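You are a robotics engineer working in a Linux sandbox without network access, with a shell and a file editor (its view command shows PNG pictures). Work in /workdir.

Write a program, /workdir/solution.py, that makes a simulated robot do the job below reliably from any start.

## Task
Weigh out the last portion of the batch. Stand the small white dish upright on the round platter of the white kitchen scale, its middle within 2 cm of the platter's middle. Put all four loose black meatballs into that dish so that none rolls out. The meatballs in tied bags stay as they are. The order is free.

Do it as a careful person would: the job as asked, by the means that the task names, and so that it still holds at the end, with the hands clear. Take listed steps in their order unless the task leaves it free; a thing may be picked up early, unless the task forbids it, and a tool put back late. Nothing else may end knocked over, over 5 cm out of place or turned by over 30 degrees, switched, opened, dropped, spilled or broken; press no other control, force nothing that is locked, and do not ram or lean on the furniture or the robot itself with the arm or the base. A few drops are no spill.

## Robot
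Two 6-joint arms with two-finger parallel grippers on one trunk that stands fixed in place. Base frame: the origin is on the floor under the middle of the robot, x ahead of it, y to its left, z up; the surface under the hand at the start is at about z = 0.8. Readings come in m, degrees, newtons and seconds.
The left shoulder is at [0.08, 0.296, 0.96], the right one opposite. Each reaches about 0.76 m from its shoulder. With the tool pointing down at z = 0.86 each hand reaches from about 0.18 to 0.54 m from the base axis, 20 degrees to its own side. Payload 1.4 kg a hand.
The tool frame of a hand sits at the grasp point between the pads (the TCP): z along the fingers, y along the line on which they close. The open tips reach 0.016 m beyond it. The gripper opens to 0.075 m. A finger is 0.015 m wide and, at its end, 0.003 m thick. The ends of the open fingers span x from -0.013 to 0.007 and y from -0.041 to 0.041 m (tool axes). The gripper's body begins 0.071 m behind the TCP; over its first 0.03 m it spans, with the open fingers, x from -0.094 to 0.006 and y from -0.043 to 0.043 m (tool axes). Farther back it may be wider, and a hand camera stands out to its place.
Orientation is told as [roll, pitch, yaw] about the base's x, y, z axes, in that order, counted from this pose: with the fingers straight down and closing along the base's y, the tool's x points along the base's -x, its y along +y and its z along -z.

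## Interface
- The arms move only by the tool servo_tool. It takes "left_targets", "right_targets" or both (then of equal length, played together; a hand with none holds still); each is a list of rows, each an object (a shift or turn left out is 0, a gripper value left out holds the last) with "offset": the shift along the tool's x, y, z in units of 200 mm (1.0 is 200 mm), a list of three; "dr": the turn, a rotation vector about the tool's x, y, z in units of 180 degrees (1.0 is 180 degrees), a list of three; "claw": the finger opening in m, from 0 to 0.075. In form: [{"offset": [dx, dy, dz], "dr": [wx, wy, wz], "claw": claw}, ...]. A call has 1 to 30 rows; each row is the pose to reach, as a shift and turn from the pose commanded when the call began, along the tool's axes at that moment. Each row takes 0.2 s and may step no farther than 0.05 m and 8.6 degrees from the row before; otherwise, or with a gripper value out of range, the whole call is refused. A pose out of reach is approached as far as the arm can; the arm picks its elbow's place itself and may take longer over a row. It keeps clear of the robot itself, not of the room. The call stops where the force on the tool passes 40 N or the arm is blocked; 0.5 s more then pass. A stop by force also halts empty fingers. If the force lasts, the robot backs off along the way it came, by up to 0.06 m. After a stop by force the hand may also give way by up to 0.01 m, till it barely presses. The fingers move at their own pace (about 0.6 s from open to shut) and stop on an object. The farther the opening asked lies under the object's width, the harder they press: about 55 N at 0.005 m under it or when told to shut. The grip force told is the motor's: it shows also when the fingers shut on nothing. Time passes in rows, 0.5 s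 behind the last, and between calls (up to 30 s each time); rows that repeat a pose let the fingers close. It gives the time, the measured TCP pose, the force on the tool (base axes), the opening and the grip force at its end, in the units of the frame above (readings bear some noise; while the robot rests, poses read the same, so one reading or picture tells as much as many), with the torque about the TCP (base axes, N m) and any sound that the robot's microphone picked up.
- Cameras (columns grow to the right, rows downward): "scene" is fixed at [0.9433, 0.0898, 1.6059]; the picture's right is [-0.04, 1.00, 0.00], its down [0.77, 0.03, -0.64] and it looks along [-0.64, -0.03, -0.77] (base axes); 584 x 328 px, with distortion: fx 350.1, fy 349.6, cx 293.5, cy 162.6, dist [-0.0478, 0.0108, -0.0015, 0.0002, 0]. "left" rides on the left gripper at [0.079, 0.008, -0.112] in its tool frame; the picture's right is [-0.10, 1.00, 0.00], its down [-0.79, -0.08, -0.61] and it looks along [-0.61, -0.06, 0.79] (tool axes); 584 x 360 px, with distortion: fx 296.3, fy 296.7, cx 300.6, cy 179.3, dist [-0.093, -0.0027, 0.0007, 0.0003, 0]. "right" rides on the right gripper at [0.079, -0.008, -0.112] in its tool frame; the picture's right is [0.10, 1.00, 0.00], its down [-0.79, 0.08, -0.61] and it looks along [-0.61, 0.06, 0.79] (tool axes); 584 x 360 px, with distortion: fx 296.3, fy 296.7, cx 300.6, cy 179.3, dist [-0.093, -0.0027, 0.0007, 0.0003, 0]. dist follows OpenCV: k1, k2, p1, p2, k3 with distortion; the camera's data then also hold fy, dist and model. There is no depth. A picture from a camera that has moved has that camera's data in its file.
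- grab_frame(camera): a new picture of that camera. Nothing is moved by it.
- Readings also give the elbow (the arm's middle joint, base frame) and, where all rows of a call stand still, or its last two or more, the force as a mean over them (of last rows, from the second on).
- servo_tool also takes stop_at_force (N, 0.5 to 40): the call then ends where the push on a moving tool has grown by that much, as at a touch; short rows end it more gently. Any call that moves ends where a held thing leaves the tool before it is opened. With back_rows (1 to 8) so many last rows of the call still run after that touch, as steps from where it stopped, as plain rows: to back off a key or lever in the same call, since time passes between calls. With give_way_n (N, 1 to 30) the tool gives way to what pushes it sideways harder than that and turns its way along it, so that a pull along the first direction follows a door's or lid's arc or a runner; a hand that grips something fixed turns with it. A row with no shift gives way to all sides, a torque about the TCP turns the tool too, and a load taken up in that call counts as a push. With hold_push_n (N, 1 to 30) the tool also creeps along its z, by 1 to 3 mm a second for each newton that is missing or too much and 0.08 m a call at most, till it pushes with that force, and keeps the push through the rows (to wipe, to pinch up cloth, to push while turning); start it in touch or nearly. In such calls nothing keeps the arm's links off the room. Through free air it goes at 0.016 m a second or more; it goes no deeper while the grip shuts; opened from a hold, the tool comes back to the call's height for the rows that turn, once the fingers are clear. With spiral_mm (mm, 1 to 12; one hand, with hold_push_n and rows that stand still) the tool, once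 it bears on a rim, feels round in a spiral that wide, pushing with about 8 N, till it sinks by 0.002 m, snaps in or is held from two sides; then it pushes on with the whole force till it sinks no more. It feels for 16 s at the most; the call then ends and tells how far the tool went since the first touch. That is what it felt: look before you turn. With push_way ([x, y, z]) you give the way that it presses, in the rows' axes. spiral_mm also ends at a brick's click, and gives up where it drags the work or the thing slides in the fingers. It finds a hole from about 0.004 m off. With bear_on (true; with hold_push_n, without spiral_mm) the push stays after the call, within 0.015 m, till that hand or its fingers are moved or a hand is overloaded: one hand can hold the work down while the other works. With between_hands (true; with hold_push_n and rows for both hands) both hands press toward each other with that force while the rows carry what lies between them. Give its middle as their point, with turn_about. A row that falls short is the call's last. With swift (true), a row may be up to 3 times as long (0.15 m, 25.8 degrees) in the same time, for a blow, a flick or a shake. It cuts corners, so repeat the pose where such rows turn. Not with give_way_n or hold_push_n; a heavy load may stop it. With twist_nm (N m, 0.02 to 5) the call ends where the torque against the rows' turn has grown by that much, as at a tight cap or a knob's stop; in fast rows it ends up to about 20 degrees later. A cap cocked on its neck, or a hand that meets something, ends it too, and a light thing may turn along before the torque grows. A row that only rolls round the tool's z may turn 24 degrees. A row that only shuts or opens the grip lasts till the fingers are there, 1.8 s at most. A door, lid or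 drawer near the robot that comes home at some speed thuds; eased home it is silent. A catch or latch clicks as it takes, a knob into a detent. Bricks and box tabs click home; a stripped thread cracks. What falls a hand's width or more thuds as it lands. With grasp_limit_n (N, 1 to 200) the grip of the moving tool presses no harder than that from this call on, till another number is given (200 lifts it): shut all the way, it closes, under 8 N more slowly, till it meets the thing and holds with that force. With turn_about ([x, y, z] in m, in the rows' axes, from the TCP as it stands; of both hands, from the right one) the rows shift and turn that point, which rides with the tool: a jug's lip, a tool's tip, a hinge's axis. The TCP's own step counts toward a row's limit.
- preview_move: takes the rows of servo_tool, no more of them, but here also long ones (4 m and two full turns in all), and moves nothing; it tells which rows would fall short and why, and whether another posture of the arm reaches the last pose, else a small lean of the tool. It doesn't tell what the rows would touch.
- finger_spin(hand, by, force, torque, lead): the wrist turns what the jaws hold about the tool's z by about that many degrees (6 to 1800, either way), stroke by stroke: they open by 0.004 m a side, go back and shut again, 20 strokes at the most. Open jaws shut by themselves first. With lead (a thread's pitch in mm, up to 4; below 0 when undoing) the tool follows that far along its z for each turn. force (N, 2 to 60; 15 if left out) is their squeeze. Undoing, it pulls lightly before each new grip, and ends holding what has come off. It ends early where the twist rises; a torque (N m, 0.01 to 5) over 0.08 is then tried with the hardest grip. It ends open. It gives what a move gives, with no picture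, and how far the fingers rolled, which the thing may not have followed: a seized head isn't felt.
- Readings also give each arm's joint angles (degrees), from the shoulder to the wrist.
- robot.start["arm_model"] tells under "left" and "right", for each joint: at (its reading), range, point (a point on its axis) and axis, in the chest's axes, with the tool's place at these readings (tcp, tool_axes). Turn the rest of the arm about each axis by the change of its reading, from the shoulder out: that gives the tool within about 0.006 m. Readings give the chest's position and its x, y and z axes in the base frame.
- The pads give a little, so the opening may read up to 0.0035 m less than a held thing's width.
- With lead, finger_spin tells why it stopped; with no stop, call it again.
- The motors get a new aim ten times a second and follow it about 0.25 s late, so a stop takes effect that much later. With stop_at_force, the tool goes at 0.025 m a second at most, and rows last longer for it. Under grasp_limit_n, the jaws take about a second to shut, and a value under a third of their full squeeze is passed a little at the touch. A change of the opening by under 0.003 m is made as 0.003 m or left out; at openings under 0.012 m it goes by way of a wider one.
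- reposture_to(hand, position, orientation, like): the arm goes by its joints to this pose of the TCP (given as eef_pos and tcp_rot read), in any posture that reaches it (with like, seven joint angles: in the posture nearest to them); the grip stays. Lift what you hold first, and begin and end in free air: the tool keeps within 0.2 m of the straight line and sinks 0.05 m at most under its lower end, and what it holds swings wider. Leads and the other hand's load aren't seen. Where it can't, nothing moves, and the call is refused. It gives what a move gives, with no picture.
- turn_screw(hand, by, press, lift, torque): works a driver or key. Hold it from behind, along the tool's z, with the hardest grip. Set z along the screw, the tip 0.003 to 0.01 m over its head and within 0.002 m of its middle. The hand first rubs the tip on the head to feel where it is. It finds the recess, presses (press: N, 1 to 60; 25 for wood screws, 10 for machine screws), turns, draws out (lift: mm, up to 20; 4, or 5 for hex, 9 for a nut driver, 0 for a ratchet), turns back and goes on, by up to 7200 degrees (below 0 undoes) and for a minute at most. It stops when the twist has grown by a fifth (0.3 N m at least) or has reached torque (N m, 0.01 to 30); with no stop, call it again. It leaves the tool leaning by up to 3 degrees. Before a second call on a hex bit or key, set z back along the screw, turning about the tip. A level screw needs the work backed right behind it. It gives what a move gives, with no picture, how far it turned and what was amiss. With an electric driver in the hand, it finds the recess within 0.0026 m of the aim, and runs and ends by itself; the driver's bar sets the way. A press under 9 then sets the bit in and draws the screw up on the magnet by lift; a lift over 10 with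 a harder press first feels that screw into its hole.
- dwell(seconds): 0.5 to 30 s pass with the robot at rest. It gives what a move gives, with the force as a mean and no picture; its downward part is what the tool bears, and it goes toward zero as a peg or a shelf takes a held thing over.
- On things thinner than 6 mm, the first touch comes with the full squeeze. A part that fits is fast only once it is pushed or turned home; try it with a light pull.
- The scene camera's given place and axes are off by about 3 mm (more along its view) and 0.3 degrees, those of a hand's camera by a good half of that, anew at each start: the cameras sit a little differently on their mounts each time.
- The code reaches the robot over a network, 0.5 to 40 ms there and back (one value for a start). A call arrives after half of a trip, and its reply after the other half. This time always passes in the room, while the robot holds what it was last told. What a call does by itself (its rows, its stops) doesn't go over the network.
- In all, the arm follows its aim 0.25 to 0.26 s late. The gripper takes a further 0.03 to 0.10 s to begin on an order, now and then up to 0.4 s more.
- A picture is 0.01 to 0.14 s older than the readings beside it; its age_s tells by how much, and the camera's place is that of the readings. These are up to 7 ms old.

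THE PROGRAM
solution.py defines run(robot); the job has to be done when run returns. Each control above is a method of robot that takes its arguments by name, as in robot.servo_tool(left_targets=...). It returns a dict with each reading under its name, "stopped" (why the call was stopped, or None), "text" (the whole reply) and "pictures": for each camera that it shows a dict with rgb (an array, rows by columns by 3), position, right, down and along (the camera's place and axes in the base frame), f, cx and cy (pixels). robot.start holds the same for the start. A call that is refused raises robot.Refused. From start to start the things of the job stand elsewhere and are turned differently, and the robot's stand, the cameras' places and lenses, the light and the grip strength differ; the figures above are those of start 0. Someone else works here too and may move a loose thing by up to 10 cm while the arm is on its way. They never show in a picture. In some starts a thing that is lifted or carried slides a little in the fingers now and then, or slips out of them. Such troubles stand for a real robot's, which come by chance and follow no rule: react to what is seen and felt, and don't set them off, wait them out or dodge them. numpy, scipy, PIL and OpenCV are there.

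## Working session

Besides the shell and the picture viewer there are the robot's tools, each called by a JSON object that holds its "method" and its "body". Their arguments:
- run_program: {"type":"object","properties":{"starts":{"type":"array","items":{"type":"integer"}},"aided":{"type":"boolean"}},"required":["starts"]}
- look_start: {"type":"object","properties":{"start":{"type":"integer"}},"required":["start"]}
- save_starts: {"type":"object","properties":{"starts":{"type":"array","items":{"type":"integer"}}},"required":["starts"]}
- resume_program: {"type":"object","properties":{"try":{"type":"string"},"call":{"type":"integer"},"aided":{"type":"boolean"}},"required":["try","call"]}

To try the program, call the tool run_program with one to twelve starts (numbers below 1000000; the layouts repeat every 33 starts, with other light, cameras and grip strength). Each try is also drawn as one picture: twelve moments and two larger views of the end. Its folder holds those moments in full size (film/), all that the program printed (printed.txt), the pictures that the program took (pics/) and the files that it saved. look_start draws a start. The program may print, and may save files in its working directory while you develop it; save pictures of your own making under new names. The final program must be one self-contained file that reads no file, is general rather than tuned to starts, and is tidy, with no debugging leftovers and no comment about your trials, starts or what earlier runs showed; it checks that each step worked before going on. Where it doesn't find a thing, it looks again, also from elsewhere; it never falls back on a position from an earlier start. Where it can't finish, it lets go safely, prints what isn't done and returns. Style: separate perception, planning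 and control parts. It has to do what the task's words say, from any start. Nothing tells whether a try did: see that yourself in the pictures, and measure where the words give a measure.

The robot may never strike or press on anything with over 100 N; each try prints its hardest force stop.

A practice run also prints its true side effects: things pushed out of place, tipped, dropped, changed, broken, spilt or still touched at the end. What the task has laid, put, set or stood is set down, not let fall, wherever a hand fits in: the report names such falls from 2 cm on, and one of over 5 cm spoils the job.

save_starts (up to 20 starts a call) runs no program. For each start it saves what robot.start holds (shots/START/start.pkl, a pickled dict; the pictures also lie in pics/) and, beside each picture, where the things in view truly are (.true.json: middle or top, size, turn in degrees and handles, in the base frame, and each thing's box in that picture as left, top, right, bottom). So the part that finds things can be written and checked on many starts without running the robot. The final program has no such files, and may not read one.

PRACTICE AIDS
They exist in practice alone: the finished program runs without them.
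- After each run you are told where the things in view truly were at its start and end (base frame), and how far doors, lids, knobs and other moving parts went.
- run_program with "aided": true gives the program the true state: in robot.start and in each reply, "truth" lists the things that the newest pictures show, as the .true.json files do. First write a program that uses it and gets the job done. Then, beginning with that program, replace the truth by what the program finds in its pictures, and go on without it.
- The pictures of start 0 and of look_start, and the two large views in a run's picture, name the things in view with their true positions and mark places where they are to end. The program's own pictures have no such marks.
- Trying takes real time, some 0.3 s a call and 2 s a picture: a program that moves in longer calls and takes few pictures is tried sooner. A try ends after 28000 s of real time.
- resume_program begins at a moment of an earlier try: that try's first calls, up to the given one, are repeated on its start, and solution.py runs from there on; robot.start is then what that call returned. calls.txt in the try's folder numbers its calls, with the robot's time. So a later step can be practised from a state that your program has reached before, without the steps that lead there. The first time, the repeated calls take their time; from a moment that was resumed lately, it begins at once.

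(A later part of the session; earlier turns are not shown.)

View /workdir/view/a.png

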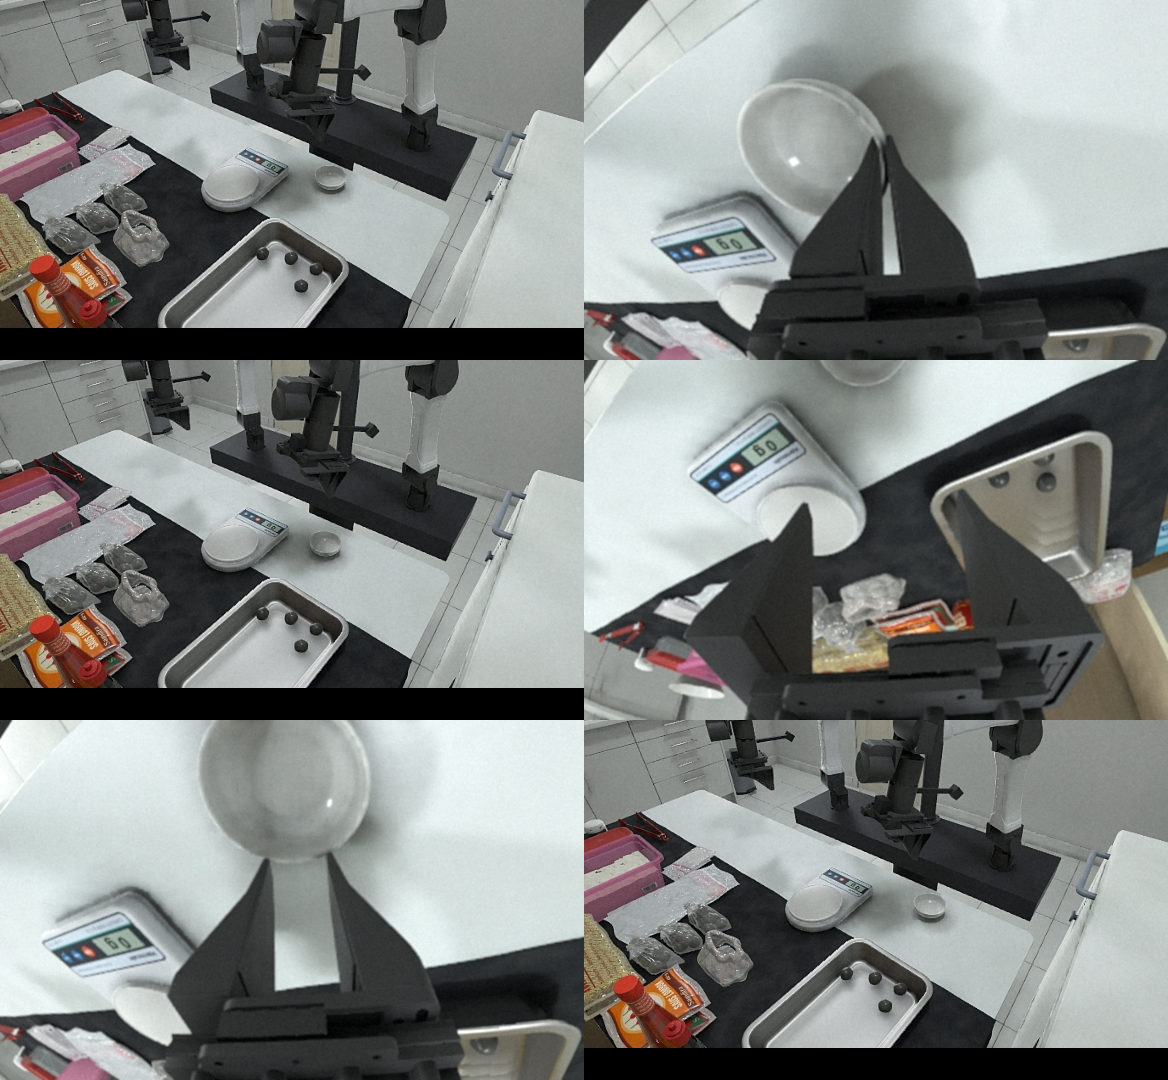

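{"method": "run_program", "body": {"starts": [4034,4035,4036,4037,4038,4039,4040,4041,4042,4043,4044,4045]}}

```text
start 4034: the program ran to its end; ended at 337 s after 254 calls; force stops 0; side effects: none; picture: runs/124_start4034/film.png
truly, at the start (base frame, m): dip dish middle [0.36, 0.141, 0.815], turned 152.0 degrees; scale platter middle [0.565, -0.08, 0.834], turned -90.0 degrees; black meatball middle [0.646, 0.17, 0.814], turned -14.0 degrees; black meatball middle [0.675, 0.115, 0.814], turned -173.0 degrees; black meatball middle [0.639, 0.229, 0.814], turned 145.0 degrees; black meatball middle [0.688, 0.226, 0.815], turned -56.0 degrees; power key middle [0.449, -0.092, 0.828], slid to -0.0 (shut 0.0, open 0.001); tare key middle [0.449, -0.114, 0.828], slid to -0.0 (shut 0.0, open 0.001); light key middle [0.449, -0.136, 0.828], slid to -0.0 (shut 0.0, open 0.001); kitchen scale middle [0.53, -0.08, 0.816], turned -90.0 degrees
truly, at the end (base frame, m): dip dish middle [0.559, -0.081, 0.853], turned 62.0 degrees; scale platter middle [0.565, -0.08, 0.834], turned -90.0 degrees; black meatball middle [0.572, -0.096, 0.859], turned -57.0 degrees; black meatball middle [0.572, -0.066, 0.857], turned -108.0 degrees; black meatball middle [0.546, -0.069, 0.858], turned 121.0 degrees; black meatball middle [0.548, -0.098, 0.86], turned -49.0 degrees; power key middle [0.449, -0.092, 0.828], slid to -0.0 (shut 0.0, open 0.001); tare key middle [0.449, -0.114, 0.828], slid to -0.0 (shut 0.0, open 0.001); kitchen scale middle [0.53, -0.08, 0.816], turned -90.0 degrees; light key middle [0.449, -0.136, 0.828], slid to -0.0 (shut 0.0, open 0.001); zip bag of flour middle [0.643, -0.53, 0.828], turned -76.0 degrees; zip bag of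 flour middle [0.651, -0.536, 0.82], turned -83.0 degrees
truly, parts that move: power key slides from 0 (shut) to 1 (open) mm: -0 at the start, -0 to -0 on the way, -0 at the end; tare key slides from 0 (shut) to 1 (open) mm: -0 at the start, -0 to -0 on the way, -0 at the end; light key slides from 0 (shut) to 1 (open) mm: -0 at the start, -0 to -0 on the way, -0 at the end
Done: the dish stands on the platter with all the meatballs in it.

start 4035: the program ran to its end; ended at 296 s after 228 calls; force stops 0; side effects: none; picture: runs/124_start4035/film.png
truly, at the start (base frame, m): dip dish middle [0.307, 0.186, 0.815], turned 84.0 degrees; scale platter middle [0.465, -0.08, 0.834], turned -90.0 degrees; black meatball middle [0.546, 0.17, 0.814], turned -14.0 degrees; black meatball middle [0.575, 0.115, 0.814], turned -173.0 degrees; black meatball middle [0.539, 0.229, 0.814], turned 145.0 degrees; black meatball middle [0.588, 0.226, 0.815], turned -56.0 degrees; light key middle [0.349, -0.136, 0.828], slid to -0.0 (shut 0.0, open 0.001); tare key middle [0.349, -0.114, 0.828], slid to -0.0 (shut 0.0, open 0.001); power key middle [0.349, -0.092, 0.828], slid to -0.0 (shut 0.0, open 0.001); kitchen scale middle [0.43, -0.08, 0.816], turned -90.0 degrees; tied meatball bag middle [0.662, -0.267, 0.839], turned -90.0 degrees; zip bag of flour middle [0.543, -0.53, 0.828], turned -76.0 degrees; zip bag of flour middle [0.551, -0.536, 0.82], turned -83.0 degrees; zip bag of flour middle [0.559, -0.542, 0.812], turned -93.0 degrees; pack of plastic bags middle [0.669, -0.413, 0.811], turned -92.0 degrees; zip bag of flour middle [0.567, -0.546, 0.804], turned -86.0 degrees
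truly, at the end (base frame, m): dip dish middle [0.467, -0.084, 0.853], turned 21.0 degrees; scale platter middle [0.465, -0.08, 0.834], turned -90.0 degrees; black meatball middle [0.46, -0.103, 0.859], turned -101.0 degrees; black meatball middle [0.486, -0.086, 0.857], turned -97.0 degrees; black meatball middle [0.467, -0.067, 0.858], turned 162.0 degrees; black meatball middle [0.447, -0.082, 0.859], turned -34.0 degrees; power key middle [0.349, -0.092, 0.828], slid to -0.0 (shut 0.0, open 0.001); kitchen scale middle [0.43, -0.08, 0.816], turned -90.0 degrees; light key middle [0.349, -0.136, 0.828], slid to -0.0 (shut 0.0, open 0.001); tare key middle [0.349, -0.114, 0.828], slid to -0.0 (shut 0.0, open 0.001); zip bag of flour middle [0.543, -0.53, 0.828], turned -76.0 degrees; steel tray middle [0.659, 0.18, 0.824], turned -93.0 degrees; zip bag of flour middle [0.551, -0.536, 0.82], turned -83.0 degrees; zip bag of flour middle [0.559, -0.542, 0.812], turned -93.0 degrees; zip bag of flour middle [0.567, -0.546, 0.804], turned -86.0 degrees; pack of plastic bags middle [0.669, -0.413, 0.811], turned -92.0 degrees
truly, parts that move: light key slides from 0 (shut) to 1 (open) mm: -0 at the start, -0 to -0 on the way, -0 at the end; tare key slides from 0 (shut) to 1 (open) mm: -0 at the start, -0 to -0 on the way, -0 at the end; power key slides from 0 (shut) to 1 (open) mm: -0 at the start, -0 to -0 on the way, -0 at the end
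Done: the dish stands on the platter with all the meatballs in it.

start 4036: the program ran to its end; ended at 310 s after 237 calls; force stops 0; side effects: none; picture: runs/124_start4036/film.png
truly, at the start (base frame, m): dip dish middle [0.348, 0.135, 0.815], turned -136.0 degrees; scale platter middle [0.515, -0.03, 0.834], turned -90.0 degrees; black meatball middle [0.596, 0.22, 0.814], turned -14.0 degrees; black meatball middle [0.625, 0.165, 0.814], turned -173.0 degrees; black meatball middle [0.589, 0.279, 0.814], turned 145.0 degrees; black meatball middle [0.638, 0.276, 0.815], turned -56.0 degrees; light key middle [0.399, -0.086, 0.828], slid to -0.0 (shut 0.0, open 0.001); tare key middle [0.399, -0.064, 0.828], slid to -0.0 (shut 0.0, open 0.001); power key middle [0.399, -0.042, 0.828], slid to -0.0 (shut 0.0, open 0.001); zip bag of flour middle [0.593, -0.48, 0.828], turned -76.0 degrees; zip bag of flour middle [0.601, -0.486, 0.82], turned -83.0 degrees; kitchen scale middle [0.48, -0.03, 0.816], turned -90.0 degrees; zip bag of flour middle [0.609, -0.492, 0.812], turned -93.0 degrees; zip bag of flour middle [0.617, -0.496, 0.804], turned -86.0 degrees; tied meatball bag middle [0.712, -0.217, 0.839], turned -90.0 degrees; pack of plastic bags middle [0.719, -0.363, 0.811], turned -92.0 degrees
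truly, at the end (base frame, m): dip dish middle [0.52, -0.03, 0.853], turned -70.0 degrees; scale platter middle [0.515, -0.03, 0.834], turned -90.0 degrees; black meatball middle [0.504, -0.042, 0.86], turned 28.0 degrees; black meatball middle [0.528, -0.047, 0.859], turned -97.0 degrees; black meatball middle [0.539, -0.022, 0.859], turned 179.0 degrees; black meatball middle [0.51, -0.014, 0.86], turned -114.0 degrees; power key middle [0.399, -0.042, 0.828], slid to -0.0 (shut 0.0, open 0.001); tare key middle [0.399, -0.064, 0.828], slid to -0.0 (shut 0.0, open 0.001); kitchen scale middle [0.48, -0.03, 0.816], turned -90.0 degrees; light key middle [0.399, -0.086, 0.828], slid to -0.0 (shut 0.0, open 0.001); zip bag of flour middle [0.593, -0.48, 0.828], turned -76.0 degrees; zip bag of flour middle [0.601, -0.486, 0.82], turned -83.0 degrees; zip bag of flour middle [0.609, -0.492, 0.812], turned -93.0 degrees; zip bag of flour middle [0.617, -0.496, 0.804], turned -86.0 degrees; steel tray middle [0.709, 0.23, 0.824], turned -93.0 degrees
truly, parts that move: light key slides from 0 (shut) to 1 (open) mm: -0 at the start, -0 to -0 on the way, -0 at the end; tare key slides from 0 (shut) to 1 (open) mm: -0 at the start, -0 to -0 on the way, -0 at the end; power key slides from 0 (shut) to 1 (open) mm: -0 at the start, -0 to -0 on the way, -0 at the end
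Done: the dish stands on the platter with all the meatballs in it.

start 4037: the program ran to its end; ended at 279 s after 220 calls; force stops 0; side effects: none; picture: runs/124_start4037/film.png
truly, at the start (base frame, m): dip dish middle [0.4, 0.153, 0.815], turned -155.0 degrees; scale platter middle [0.465, -0.03, 0.834], turned -90.0 degrees; black meatball middle [0.546, 0.22, 0.814], turned -14.0 degrees; black meatball middle [0.575, 0.165, 0.814], turned -173.0 degrees; black meatball middle [0.539, 0.279, 0.814], turned 145.0 degrees; black meatball middle [0.588, 0.276, 0.815], turned -56.0 degrees; light key middle [0.349, -0.086, 0.828], slid to -0.0 (shut 0.0, open 0.001); zip bag of flour middle [0.543, -0.48, 0.828], turned -76.0 degrees; tare key middle [0.349, -0.064, 0.828], slid to -0.0 (shut 0.0, open 0.001); zip bag of flour middle [0.551, -0.486, 0.82], turned -83.0 degrees; zip bag of flour middle [0.559, -0.492, 0.812], turned -93.0 degrees; power key middle [0.349, -0.042, 0.828], slid to -0.0 (shut 0.0, open 0.001); zip bag of flour middle [0.567, -0.496, 0.804], turned -86.0 degrees; kitchen scale middle [0.43, -0.03, 0.816], turned -90.0 degrees; tied meatball bag middle [0.662, -0.217, 0.839], turned -90.0 degrees; pack of plastic bags middle [0.669, -0.363, 0.811], turned -92.0 degrees
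truly, at the end (base frame, m): dip dish middle [0.463, -0.03, 0.853], turned 134.0 degrees; scale platter middle [0.465, -0.03, 0.834], turned -90.0 degrees; black meatball middle [0.467, -0.048, 0.859], turned -79.0 degrees; black meatball middle [0.48, -0.022, 0.857], turned -138.0 degrees; black meatball middle [0.458, -0.013, 0.859], turned 75.0 degrees; black meatball middle [0.444, -0.036, 0.859], turned -27.0 degrees; power key middle [0.349, -0.042, 0.828], slid to -0.0 (shut 0.0, open 0.001); kitchen scale middle [0.43, -0.03, 0.816], turned -90.0 degrees; tare key middle [0.349, -0.064, 0.828], slid to -0.0 (shut 0.0, open 0.001); light key middle [0.349, -0.086, 0.828], slid to -0.0 (shut 0.0, open 0.001); zip bag of flour middle [0.543, -0.48, 0.828], turned -76.0 degrees; zip bag of flour middle [0.551, -0.486, 0.82], turned -83.0 degrees; zip bag of flour middle [0.559, -0.492, 0.812], turned -93.0 degrees; zip bag of flour middle [0.567, -0.496, 0.804], turned -86.0 degrees; steel tray middle [0.659, 0.23, 0.824], turned -93.0 degrees; pack of plastic bags middle [0.669, -0.363, 0.811], turned -92.0 degrees
truly, parts that move: light key slides from 0 (shut) to 1 (open) mm: -0 at the start, -0 to -0 on the way, -0 at the end; tare key slides from 0 (shut) to 1 (open) mm: -0 at the start, -0 to -0 on the way, -0 at the end; power key slides from 0 (shut) to 1 (open) mm: -0 at the start, -0 to -0 on the way, -0 at the end
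Done: the dish stands on the platter with all the meatballs in it.

start 4038: the program ran to its end; ended at 312 s after 239 calls; force stops 0; side effects: none; picture: runs/124_start4038/film.png
truly, at the start (base frame, m): dip dish middle [0.48, 0.196, 0.815], turned 2.0 degrees; scale platter middle [0.515, -0.08, 0.834], turned -90.0 degrees; black meatball middle [0.596, 0.17, 0.814], turned -14.0 degrees; black meatball middle [0.625, 0.115, 0.814], turned -173.0 degrees; black meatball middle [0.589, 0.229, 0.814], turned 145.0 degrees; black meatball middle [0.638, 0.226, 0.815], turned -56.0 degrees; power key middle [0.399, -0.092, 0.828], slid to -0.0 (shut 0.0, open 0.001); tare key middle [0.399, -0.114, 0.828], slid to -0.0 (shut 0.0, open 0.001); light key middle [0.399, -0.136, 0.828], slid to -0.0 (shut 0.0, open 0.001); kitchen scale middle [0.48, -0.08, 0.816], turned -90.0 degrees
truly, at the end (base frame, m): dip dish middle [0.522, -0.079, 0.853], turned -103.0 degrees; scale platter middle [0.516, -0.08, 0.834], turned -90.0 degrees; black meatball middle [0.535, -0.093, 0.859], turned -63.0 degrees; black meatball middle [0.535, -0.066, 0.857], turned -146.0 degrees; black meatball middle [0.509, -0.096, 0.859], turned -180.0 degrees; black meatball middle [0.508, -0.07, 0.859], turned -62.0 degrees; power key middle [0.399, -0.092, 0.828], slid to -0.0 (shut 0.0, open 0.001); tare key middle [0.399, -0.114, 0.828], slid to -0.0 (shut 0.0, open 0.001); kitchen scale middle [0.48, -0.08, 0.816], turned -90.0 degrees; light key middle [0.399, -0.136, 0.828], slid to -0.0 (shut 0.0, open 0.001); zip bag of flour middle [0.593, -0.53, 0.828], turned -76.0 degrees; zip bag of flour middle [0.601, -0.536, 0.82], turned -83.0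 degrees; steel tray middle [0.706, 0.18, 0.824], turned -92.0 degrees; zip bag of flour middle [0.609, -0.542, 0.812], turned -93.0 degrees; zip bag of flour middle [0.617, -0.546, 0.804], turned -86.0 degrees
truly, parts that move: power key slides from 0 (shut) to 1 (open) mm: -0 at the start, -0 to -0 on the way, -0 at the end; tare key slides from 0 (shut) to 1 (open) mm: -0 at the start, -0 to -0 on the way, -0 at the end; light key slides from 0 (shut) to 1 (open) mm: -0 at the start, -0 to -0 on the way, -0 at the end
Done: the dish stands on the platter with all the meatballs in it.

start 4039: the program ran to its end; ended at 289 s after 215 calls; force stops 0; side effects: none; picture: runs/124_start4039/film.png
truly, at the start (base frame, m): dip dish middle [0.361, 0.075, 0.815], turned -7.0 degrees; scale platter middle [0.465, -0.08, 0.834], turned -90.0 degrees; black meatball middle [0.546, 0.17, 0.814], turned -14.0 degrees; black meatball middle [0.575, 0.115, 0.814], turned -173.0 degrees; black meatball middle [0.539, 0.229, 0.814], turned 145.0 degrees; black meatball middle [0.588, 0.226, 0.815], turned -56.0 degrees; power key middle [0.349, -0.092, 0.828], slid to -0.0 (shut 0.0, open 0.001); tare key middle [0.349, -0.114, 0.828], slid to -0.0 (shut 0.0, open 0.001); light key middle [0.349, -0.136, 0.828], slid to -0.0 (shut 0.0, open 0.001); kitchen scale middle [0.43, -0.08, 0.816], turned -90.0 degrees; steel tray middle [0.659, 0.18, 0.825], turned -93.0 degrees
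truly, at the end (base frame, m): dip dish middle [0.468, -0.088, 0.853], turned 47.0 degrees; scale platter middle [0.466, -0.081, 0.834], turned -90.0 degrees; black meatball middle [0.456, -0.103, 0.859], turned 23.0 degrees; black meatball middle [0.484, -0.104, 0.86], turned -148.0 degrees; black meatball middle [0.482, -0.079, 0.86], turned 144.0 degrees; black meatball middle [0.457, -0.071, 0.859], turned -106.0 degrees; power key middle [0.349, -0.092, 0.828], slid to -0.0 (shut 0.0, open 0.001); kitchen scale middle [0.43, -0.08, 0.816], turned -90.0 degrees; light key middle [0.349, -0.136, 0.828], slid to -0.0 (shut 0.0, open 0.001); tare key middle [0.349, -0.114, 0.828], slid to -0.0 (shut 0.0, open 0.001); zip bag of flour middle [0.543, -0.53, 0.828], turned -76.0 degrees; steel tray middle [0.659, 0.18, 0.824], turned -93.0 degrees; zip bag of flour middle [0.551, -0.536, 0.82], turned -83.0 degrees; zip bag of flour middle [0.559, -0.542, 0.812], turned -93.0 degrees; zip bag of flour middle [0.567, -0.546, 0.804], turned -86.0 degrees; pack of plastic bags middle [0.669, -0.413, 0.811], turned -92.0 degrees
truly, parts that move: power key slides from 0 (shut) to 1 (open) mm: -0 at the start, -0 to -0 on the way, -0 at the end; tare key slides from 0 (shut) to 1 (open) mm: -0 at the start, -0 to -0 on the way, -0 at the end; light key slides from 0 (shut) to 1 (open) mm: -0 at the start, -0 to -0 on the way, -0 at the end
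Done: the dish stands on the platter with all the meatballs in it.

start 4040: the program ran to its end; ended at 311 s after 240 calls; force stops 0; side effects: none; picture: runs/124_start4040/film.png
truly, at the start (base frame, m): dip dish middle [0.383, 0.105, 0.815], turned 90.0 degrees; scale platter middle [0.465, -0.03, 0.834], turned -90.0 degrees; black meatball middle [0.546, 0.22, 0.814], turned -14.0 degrees; black meatball middle [0.575, 0.165, 0.814], turned -173.0 degrees; black meatball middle [0.539, 0.279, 0.814], turned 145.0 degrees; black meatball middle [0.588, 0.276, 0.815], turned -56.0 degrees; light key middle [0.349, -0.086, 0.828], slid to -0.0 (shut 0.0, open 0.001); zip bag of flour middle [0.543, -0.48, 0.828], turned -76.0 degrees; tare key middle [0.349, -0.064, 0.828], slid to -0.0 (shut 0.0, open 0.001); zip bag of flour middle [0.551, -0.486, 0.82], turned -83.0 degrees; zip bag of flour middle [0.559, -0.492, 0.812], turned -93.0 degrees; power key middle [0.349, -0.042, 0.828], slid to -0.0 (shut 0.0, open 0.001); zip bag of flour middle [0.567, -0.496, 0.804], turned -86.0 degrees; kitchen scale middle [0.43, -0.03, 0.816], turned -90.0 degrees; tied meatball bag middle [0.662, -0.217, 0.839], turned -90.0 degrees; pack of plastic bags middle [0.669, -0.363, 0.811], turned -92.0 degrees
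truly, at the end (base frame, m): dip dish middle [0.469, -0.032, 0.853], turned 125.0 degrees; scale platter middle [0.465, -0.03, 0.834], turned -90.0 degrees; black meatball middle [0.462, -0.048, 0.859], turned -111.0 degrees; black meatball middle [0.488, -0.04, 0.859], turned -120.0 degrees; black meatball middle [0.448, -0.025, 0.86], turned 133.0 degrees; black meatball middle [0.473, -0.016, 0.858], turned -109.0 degrees; power key middle [0.349, -0.042, 0.828], slid to -0.0 (shut 0.0, open 0.001); kitchen scale middle [0.43, -0.03, 0.816], turned -90.0 degrees; tare key middle [0.349, -0.064, 0.828], slid to -0.0 (shut 0.0, open 0.001); light key middle [0.349, -0.086, 0.828], slid to -0.0 (shut 0.0, open 0.001); zip bag of flour middle [0.543, -0.48, 0.828], turned -76.0 degrees; zip bag of flour middle [0.551, -0.486, 0.82], turned -83.0 degrees; zip bag of flour middle [0.559, -0.492, 0.812], turned -93.0 degrees; zip bag of flour middle [0.567, -0.496, 0.804], turned -86.0 degrees; steel tray middle [0.659, 0.23, 0.824], turned -93.0 degrees; pack of plastic bags middle [0.669, -0.363, 0.811], turned -92.0 degrees
truly, parts that move: light key slides from 0 (shut) to 1 (open) mm: -0 at the start, -0 to -0 on the way, -0 at the end; tare key slides from 0 (shut) to 1 (open) mm: -0 at the start, -0 to -0 on the way, -0 at the end; power key slides from 0 (shut) to 1 (open) mm: -0 at the start, -0 to -0 on the way, -0 at the end
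Done: the dish stands on the platter with all the meatballs in it.

start 4041: the program ran to its end; ended at 332 s after 256 calls; force stops 0; side effects: none; picture: runs/124_start4041/film.png
truly, at the start (base frame, m): dip dish middle [0.322, 0.118, 0.815], turned -98.0 degrees; scale platter middle [0.515, -0.08, 0.834], turned -90.0 degrees; black meatball middle [0.596, 0.17, 0.814], turned -14.0 degrees; black meatball middle [0.625, 0.115, 0.814], turned -173.0 degrees; black meatball middle [0.589, 0.229, 0.814], turned 145.0 degrees; black meatball middle [0.638, 0.226, 0.815], turned -56.0 degrees; light key middle [0.399, -0.136, 0.828], slid to -0.0 (shut 0.0, open 0.001); tare key middle [0.399, -0.114, 0.828], slid to -0.0 (shut 0.0, open 0.001); power key middle [0.399, -0.092, 0.828], slid to -0.0 (shut 0.0, open 0.001); kitchen scale middle [0.48, -0.08, 0.816], turned -90.0 degrees; zip bag of flour middle [0.593, -0.53, 0.828], turned -76.0 degrees; zip bag of flour middle [0.601, -0.536, 0.82], turned -83.0 degrees; tied meatball bag middle [0.712, -0.267, 0.839], turned -90.0 degrees; zip bag of flour middle [0.609, -0.542, 0.812], turned -93.0 degrees; zip bag of flour middle [0.617, -0.546, 0.804], turned -86.0 degrees; pack of plastic bags middle [0.719, -0.413, 0.811], turned -92.0 degrees
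truly, at the end (base frame, m): dip dish middle [0.518, -0.084, 0.853], turned -37.0 degrees; scale platter middle [0.515, -0.08, 0.834], turned -90.0 degrees; black meatball middle [0.51, -0.102, 0.859], turned -132.0 degrees; black meatball middle [0.536, -0.093, 0.859], turned -117.0 degrees; black meatball middle [0.521, -0.073, 0.858], turned 26.0 degrees; black meatball middle [0.497, -0.08, 0.859], turned -56.0 degrees; power key middle [0.399, -0.092, 0.828], slid to -0.0 (shut 0.0, open 0.001); kitchen scale middle [0.48, -0.08, 0.816], turned -90.0 degrees; tare key middle [0.399, -0.114, 0.828], slid to -0.0 (shut 0.0, open 0.001); light key middle [0.399, -0.136, 0.828], slid to -0.0 (shut 0.0, open 0.001); zip bag of flour middle [0.593, -0.53, 0.828], turned -76.0 degrees; zip bag of flour middle [0.601, -0.536, 0.82], turned -83.0 degrees; steel tray middle [0.709, 0.18, 0.824], turned -93.0 degrees; zip bag of flour middle [0.609, -0.542, 0.812], turned -93.0 degrees; zip bag of flour middle [0.617, -0.546, 0.804], turned -86.0 degrees
truly, parts that move: light key slides from 0 (shut) to 1 (open) mm: -0 at the start, -0 to -0 on the way, -0 at the end; tare key slides from 0 (shut) to 1 (open) mm: -0 at the start, -0 to -0 on the way, -0 at the end; power key slides from 0 (shut) to 1 (open) mm: -0 at the start, -0 to -0 on the way, -0 at the end
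Done: the dish stands on the platter with all the meatballs in it.

start 4042: the program ran to its end; ended at 311 s after 246 calls; force stops 0; side effects: none; picture: runs/124_start4042/film.png
truly, at the start (base frame, m): dip dish middle [0.426, 0.128, 0.815], turned -103.0 degrees; scale platter middle [0.465, -0.08, 0.834], turned -90.0 degrees; black meatball middle [0.546, 0.17, 0.814], turned -14.0 degrees; black meatball middle [0.575, 0.115, 0.814], turned -173.0 degrees; black meatball middle [0.539, 0.229, 0.814], turned 145.0 degrees; black meatball middle [0.588, 0.226, 0.815], turned -56.0 degrees; light key middle [0.349, -0.136, 0.828], slid to -0.0 (shut 0.0, open 0.001); tare key middle [0.349, -0.114, 0.828], slid to -0.0 (shut 0.0, open 0.001); power key middle [0.349, -0.092, 0.828], slid to -0.0 (shut 0.0, open 0.001); kitchen scale middle [0.43, -0.08, 0.816], turned -90.0 degrees; tied meatball bag middle [0.662, -0.267, 0.839], turned -90.0 degrees; zip bag of flour middle [0.543, -0.53, 0.828], turned -76.0 degrees; zip bag of flour middle [0.551, -0.536, 0.82], turned -83.0 degrees; zip bag of flour middle [0.559, -0.542, 0.812], turned -93.0 degrees; pack of plastic bags middle [0.669, -0.413, 0.811], turned -92.0 degrees; zip bag of flour middle [0.567, -0.546, 0.804], turned -86.0 degrees
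truly, at the end (base frame, m): dip dish middle [0.467, -0.083, 0.853], turned 163.0 degrees; scale platter middle [0.465, -0.08, 0.834], turned -90.0 degrees; black meatball middle [0.484, -0.093, 0.859], turned -18.0 degrees; black meatball middle [0.457, -0.094, 0.857], turned -138.0 degrees; black meatball middle [0.454, -0.066, 0.859], turned 157.0 degrees; black meatball middle [0.479, -0.068, 0.859], turned -131.0 degrees; power key middle [0.349, -0.092, 0.828], slid to -0.0 (shut 0.0, open 0.001); kitchen scale middle [0.43, -0.08, 0.816], turned -90.0 degrees; light key middle [0.349, -0.136, 0.828], slid to -0.0 (shut 0.0, open 0.001); tare key middle [0.349, -0.114, 0.828], slid to -0.0 (shut 0.0, open 0.001); zip bag of flour middle [0.543, -0.53, 0.828], turned -76.0 degrees; zip bag of flour middle [0.551, -0.536, 0.82], turned -83.0 degrees; steel tray middle [0.659, 0.18, 0.824], turned -93.0 degrees; zip bag of flour middle [0.559, -0.542, 0.812], turned -93.0 degrees; zip bag of flour middle [0.567, -0.546, 0.804], turned -86.0 degrees; pack of plastic bags middle [0.669, -0.413, 0.811], turned -92.0 degrees
truly, parts that move: light key slides from 0 (shut) to 1 (open) mm: -0 at the start, -0 to -0 on the way, -0 at the end; tare key slides from 0 (shut) to 1 (open) mm: -0 at the start, -0 to -0 on the way, -0 at the end; power key slides from 0 (shut) to 1 (open) mm: -0 at the start, -0 to -0 on the way, -0 at the end
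Done: the dish stands on the platter with all the meatballs in it.

start 4043: the program ran to its end; ended at 319 s after 250 calls; force stops 0; side effects: none; picture: runs/124_start4043/film.png
truly, at the start (base frame, m): dip dish middle [0.39, 0.253, 0.815], turned -49.0 degrees; scale platter middle [0.465, -0.08, 0.834], turned -90.0 degrees; black meatball middle [0.546, 0.17, 0.814], turned -14.0 degrees; black meatball middle [0.575, 0.115, 0.814], turned -173.0 degrees; black meatball middle [0.539, 0.229, 0.814], turned 145.0 degrees; black meatball middle [0.588, 0.226, 0.815], turned -56.0 degrees; light key middle [0.349, -0.136, 0.828], slid to -0.0 (shut 0.0, open 0.001); tare key middle [0.349, -0.114, 0.828], slid to -0.0 (shut 0.0, open 0.001); power key middle [0.349, -0.092, 0.828], slid to -0.0 (shut 0.0, open 0.001); kitchen scale middle [0.43, -0.08, 0.816], turned -90.0 degrees; tied meatball bag middle [0.662, -0.267, 0.839], turned -90.0 degrees; zip bag of flour middle [0.543, -0.53, 0.828], turned -76.0 degrees; zip bag of flour middle [0.551, -0.536, 0.82], turned -83.0 degrees; zip bag of flour middle [0.559, -0.542, 0.812], turned -93.0 degrees; pack of plastic bags middle [0.669, -0.413, 0.811], turned -92.0 degrees; zip bag of flour middle [0.567, -0.546, 0.804], turned -86.0 degrees
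truly, at the end (base frame, m): dip dish middle [0.463, -0.078, 0.853], turned -16.0 degrees; scale platter middle [0.465, -0.08, 0.834], turned -90.0 degrees; black meatball middle [0.461, -0.096, 0.859], turned -91.0 degrees; black meatball middle [0.484, -0.081, 0.859], turned -110.0 degrees; black meatball middle [0.473, -0.059, 0.859], turned -171.0 degrees; black meatball middle [0.447, -0.074, 0.859], turned -63.0 degrees; power key middle [0.349, -0.092, 0.828], slid to -0.0 (shut 0.0, open 0.001); kitchen scale middle [0.43, -0.08, 0.816], turned -90.0 degrees; tare key middle [0.349, -0.114, 0.828], slid to -0.0 (shut 0.0, open 0.001); light key middle [0.349, -0.136, 0.828], slid to -0.0 (shut 0.0, open 0.001); zip bag of flour middle [0.543, -0.53, 0.828], turned -76.0 degrees; zip bag of flour middle [0.551, -0.536, 0.82], turned -83.0 degrees; zip bag of flour middle [0.559, -0.542, 0.812], turned -93.0 degrees; steel tray middle [0.659, 0.18, 0.824], turned -93.0 degrees; zip bag of flour middle [0.567, -0.546, 0.804], turned -86.0 degrees; pack of plastic bags middle [0.669, -0.413, 0.811], turned -92.0 degrees
truly, parts that move: light key slides from 0 (shut) to 1 (open) mm: -0 at the start, -0 to -0 on the way, -0 at the end; tare key slides from 0 (shut) to 1 (open) mm: -0 at the start, -0 to -0 on the way, -0 at the end; power key slides from 0 (shut) to 1 (open) mm: -0 at the start, -0 to -0 on the way, -0 at the end
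Done: the dish stands on the platter with all the meatballs in it.

start 4044: the program ran to its end; ended at 297 s after 228 calls; force stops 0; side effects: none; picture: runs/124_start4044/film.png
truly, at the start (base frame, m): dip dish middle [0.354, 0.196, 0.815], turned -33.0 degrees; scale platter middle [0.515, -0.08, 0.834], turned -90.0 degrees; black meatball middle [0.596, 0.17, 0.814], turned -14.0 degrees; black meatball middle [0.625, 0.115, 0.814], turned -173.0 degrees; black meatball middle [0.589, 0.229, 0.814], turned 145.0 degrees; black meatball middle [0.638, 0.226, 0.815], turned -56.0 degrees; light key middle [0.399, -0.136, 0.828], slid to -0.0 (shut 0.0, open 0.001); tare key middle [0.399, -0.114, 0.828], slid to -0.0 (shut 0.0, open 0.001); power key middle [0.399, -0.092, 0.828], slid to -0.0 (shut 0.0, open 0.001); kitchen scale middle [0.48, -0.08, 0.816], turned -90.0 degrees; zip bag of flour middle [0.593, -0.53, 0.828], turned -76.0 degrees; zip bag of flour middle [0.601, -0.536, 0.82], turned -83.0 degrees; tied meatball bag middle [0.712, -0.267, 0.839], turned -90.0 degrees; zip bag of flour middle [0.609, -0.542, 0.812], turned -93.0 degrees; zip bag of flour middle [0.617, -0.546, 0.804], turned -86.0 degrees; pack of plastic bags middle [0.719, -0.413, 0.811], turned -92.0 degrees
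truly, at the end (base frame, m): dip dish middle [0.522, -0.081, 0.853], turned 29.0 degrees; scale platter middle [0.515, -0.08, 0.834], turned -90.0 degrees; black meatball middle [0.51, -0.096, 0.859], turned 38.0 degrees; black meatball middle [0.536, -0.093, 0.859], turned -121.0 degrees; black meatball middle [0.536, -0.067, 0.86], turned -177.0 degrees; black meatball middle [0.51, -0.067, 0.859], turned -102.0 degrees; power key middle [0.399, -0.092, 0.828], slid to -0.0 (shut 0.0, open 0.001); kitchen scale middle [0.48, -0.08, 0.816], turned -90.0 degrees; tare key middle [0.399, -0.114, 0.828], slid to -0.0 (shut 0.0, open 0.001); light key middle [0.399, -0.136, 0.828], slid to -0.0 (shut 0.0, open 0.001); zip bag of flour middle [0.593, -0.53, 0.828], turned -76.0 degrees; zip bag of flour middle [0.601, -0.536, 0.82], turned -83.0 degrees; steel tray middle [0.709, 0.18, 0.824], turned -93.0 degrees; zip bag of flour middle [0.609, -0.542, 0.812], turned -93.0 degrees; zip bag of flour middle [0.617, -0.546, 0.804], turned -86.0 degrees
truly, parts that move: light key slides from 0 (shut) to 1 (open) mm: -0 at the start, -0 to -0 on the way, -0 at the end; tare key slides from 0 (shut) to 1 (open) mm: -0 at the start, -0 to -0 on the way, -0 at the end; power key slides from 0 (shut) to 1 (open) mm: -0 at the start, -0 to -0 on the way, -0 at the end
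Done: the dish stands on the platter with all the meatballs in it.

start 4045: the program ran to its end; ended at 304 s after 230 calls; force stops 0; side effects: none; picture: runs/124_start4045/film.png
truly, at the start (base frame, m): dip dish middle [0.33, 0.088, 0.815], turned -37.0 degrees; scale platter middle [0.515, -0.08, 0.834], turned -90.0 degrees; black meatball middle [0.596, 0.17, 0.814], turned -14.0 degrees; black meatball middle [0.625, 0.115, 0.814], turned -173.0 degrees; black meatball middle [0.589, 0.229, 0.814], turned 145.0 degrees; black meatball middle [0.638, 0.226, 0.815], turned -56.0 degrees; light key middle [0.399, -0.136, 0.828], slid to -0.0 (shut 0.0, open 0.001); tare key middle [0.399, -0.114, 0.828], slid to -0.0 (shut 0.0, open 0.001); power key middle [0.399, -0.092, 0.828], slid to -0.0 (shut 0.0, open 0.001); kitchen scale middle [0.48, -0.08, 0.816], turned -90.0 degrees; zip bag of flour middle [0.593, -0.53, 0.828], turned -76.0 degrees; zip bag of flour middle [0.601, -0.536, 0.82], turned -83.0 degrees; tied meatball bag middle [0.712, -0.267, 0.839], turned -90.0 degrees; zip bag of flour middle [0.609, -0.542, 0.812], turned -93.0 degrees; zip bag of flour middle [0.617, -0.546, 0.804], turned -86.0 degrees; pack of plastic bags middle [0.719, -0.413, 0.811], turned -92.0 degrees
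truly, at the end (base frame, m): dip dish middle [0.518, -0.081, 0.853], turned 43.0 degrees; scale platter middle [0.515, -0.08, 0.834], turned -90.0 degrees; black meatball middle [0.507, -0.1, 0.861], turned 43.0 degrees; black meatball middle [0.531, -0.084, 0.858], turned -150.0 degrees; black meatball middle [0.521, -0.061, 0.859], turned 46.0 degrees; black meatball middle [0.497, -0.074, 0.858], turned -108.0 degrees; power key middle [0.399, -0.092, 0.828], slid to -0.0 (shut 0.0, open 0.001); kitchen scale middle [0.48, -0.08, 0.816], turned -90.0 degrees; tare key middle [0.399, -0.114, 0.828], slid to -0.0 (shut 0.0, open 0.001); light key middle [0.399, -0.136, 0.828], slid to -0.0 (shut 0.0, open 0.001); zip bag of flour middle [0.593, -0.53, 0.828], turned -76.0 degrees; zip bag of flour middle [0.601, -0.536, 0.82], turned -83.0 degrees; steel tray middle [0.709, 0.18, 0.824], turned -93.0 degrees; zip bag of flour middle [0.609, -0.542, 0.812], turned -93.0 degrees; zip bag of flour middle [0.617, -0.546, 0.804], turned -86.0 degrees
truly, parts that move: light key slides from 0 (shut) to 1 (open) mm: -0 at the start, -0 to -0 on the way, -0 at the end; tare key slides from 0 (shut) to 1 (open) mm: -0 at the start, -0 to -0 on the way, -0 at the end; power key slides from 0 (shut) to 1 (open) mm: -0 at the start, -0 to -0 on the way, -0 at the end
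Done: the dish stands on the platter with all the meatballs in it.
```

```bash
cd /workdir && md5sum solution.py dev/solution_final_123.py && wc -l solution.py && python3 -m py_compile solution.py && echo compiled && grep -nE "truth|open\(|imread|imwrite|pickle|json" solution.py | head
```

```text
2cf8411ab7cbf01a85a130f4df753b3c  solution.py
2cf8411ab7cbf01a85a130f4df753b3c  dev/solution_final_123.py
1569 solution.py
compiled
```

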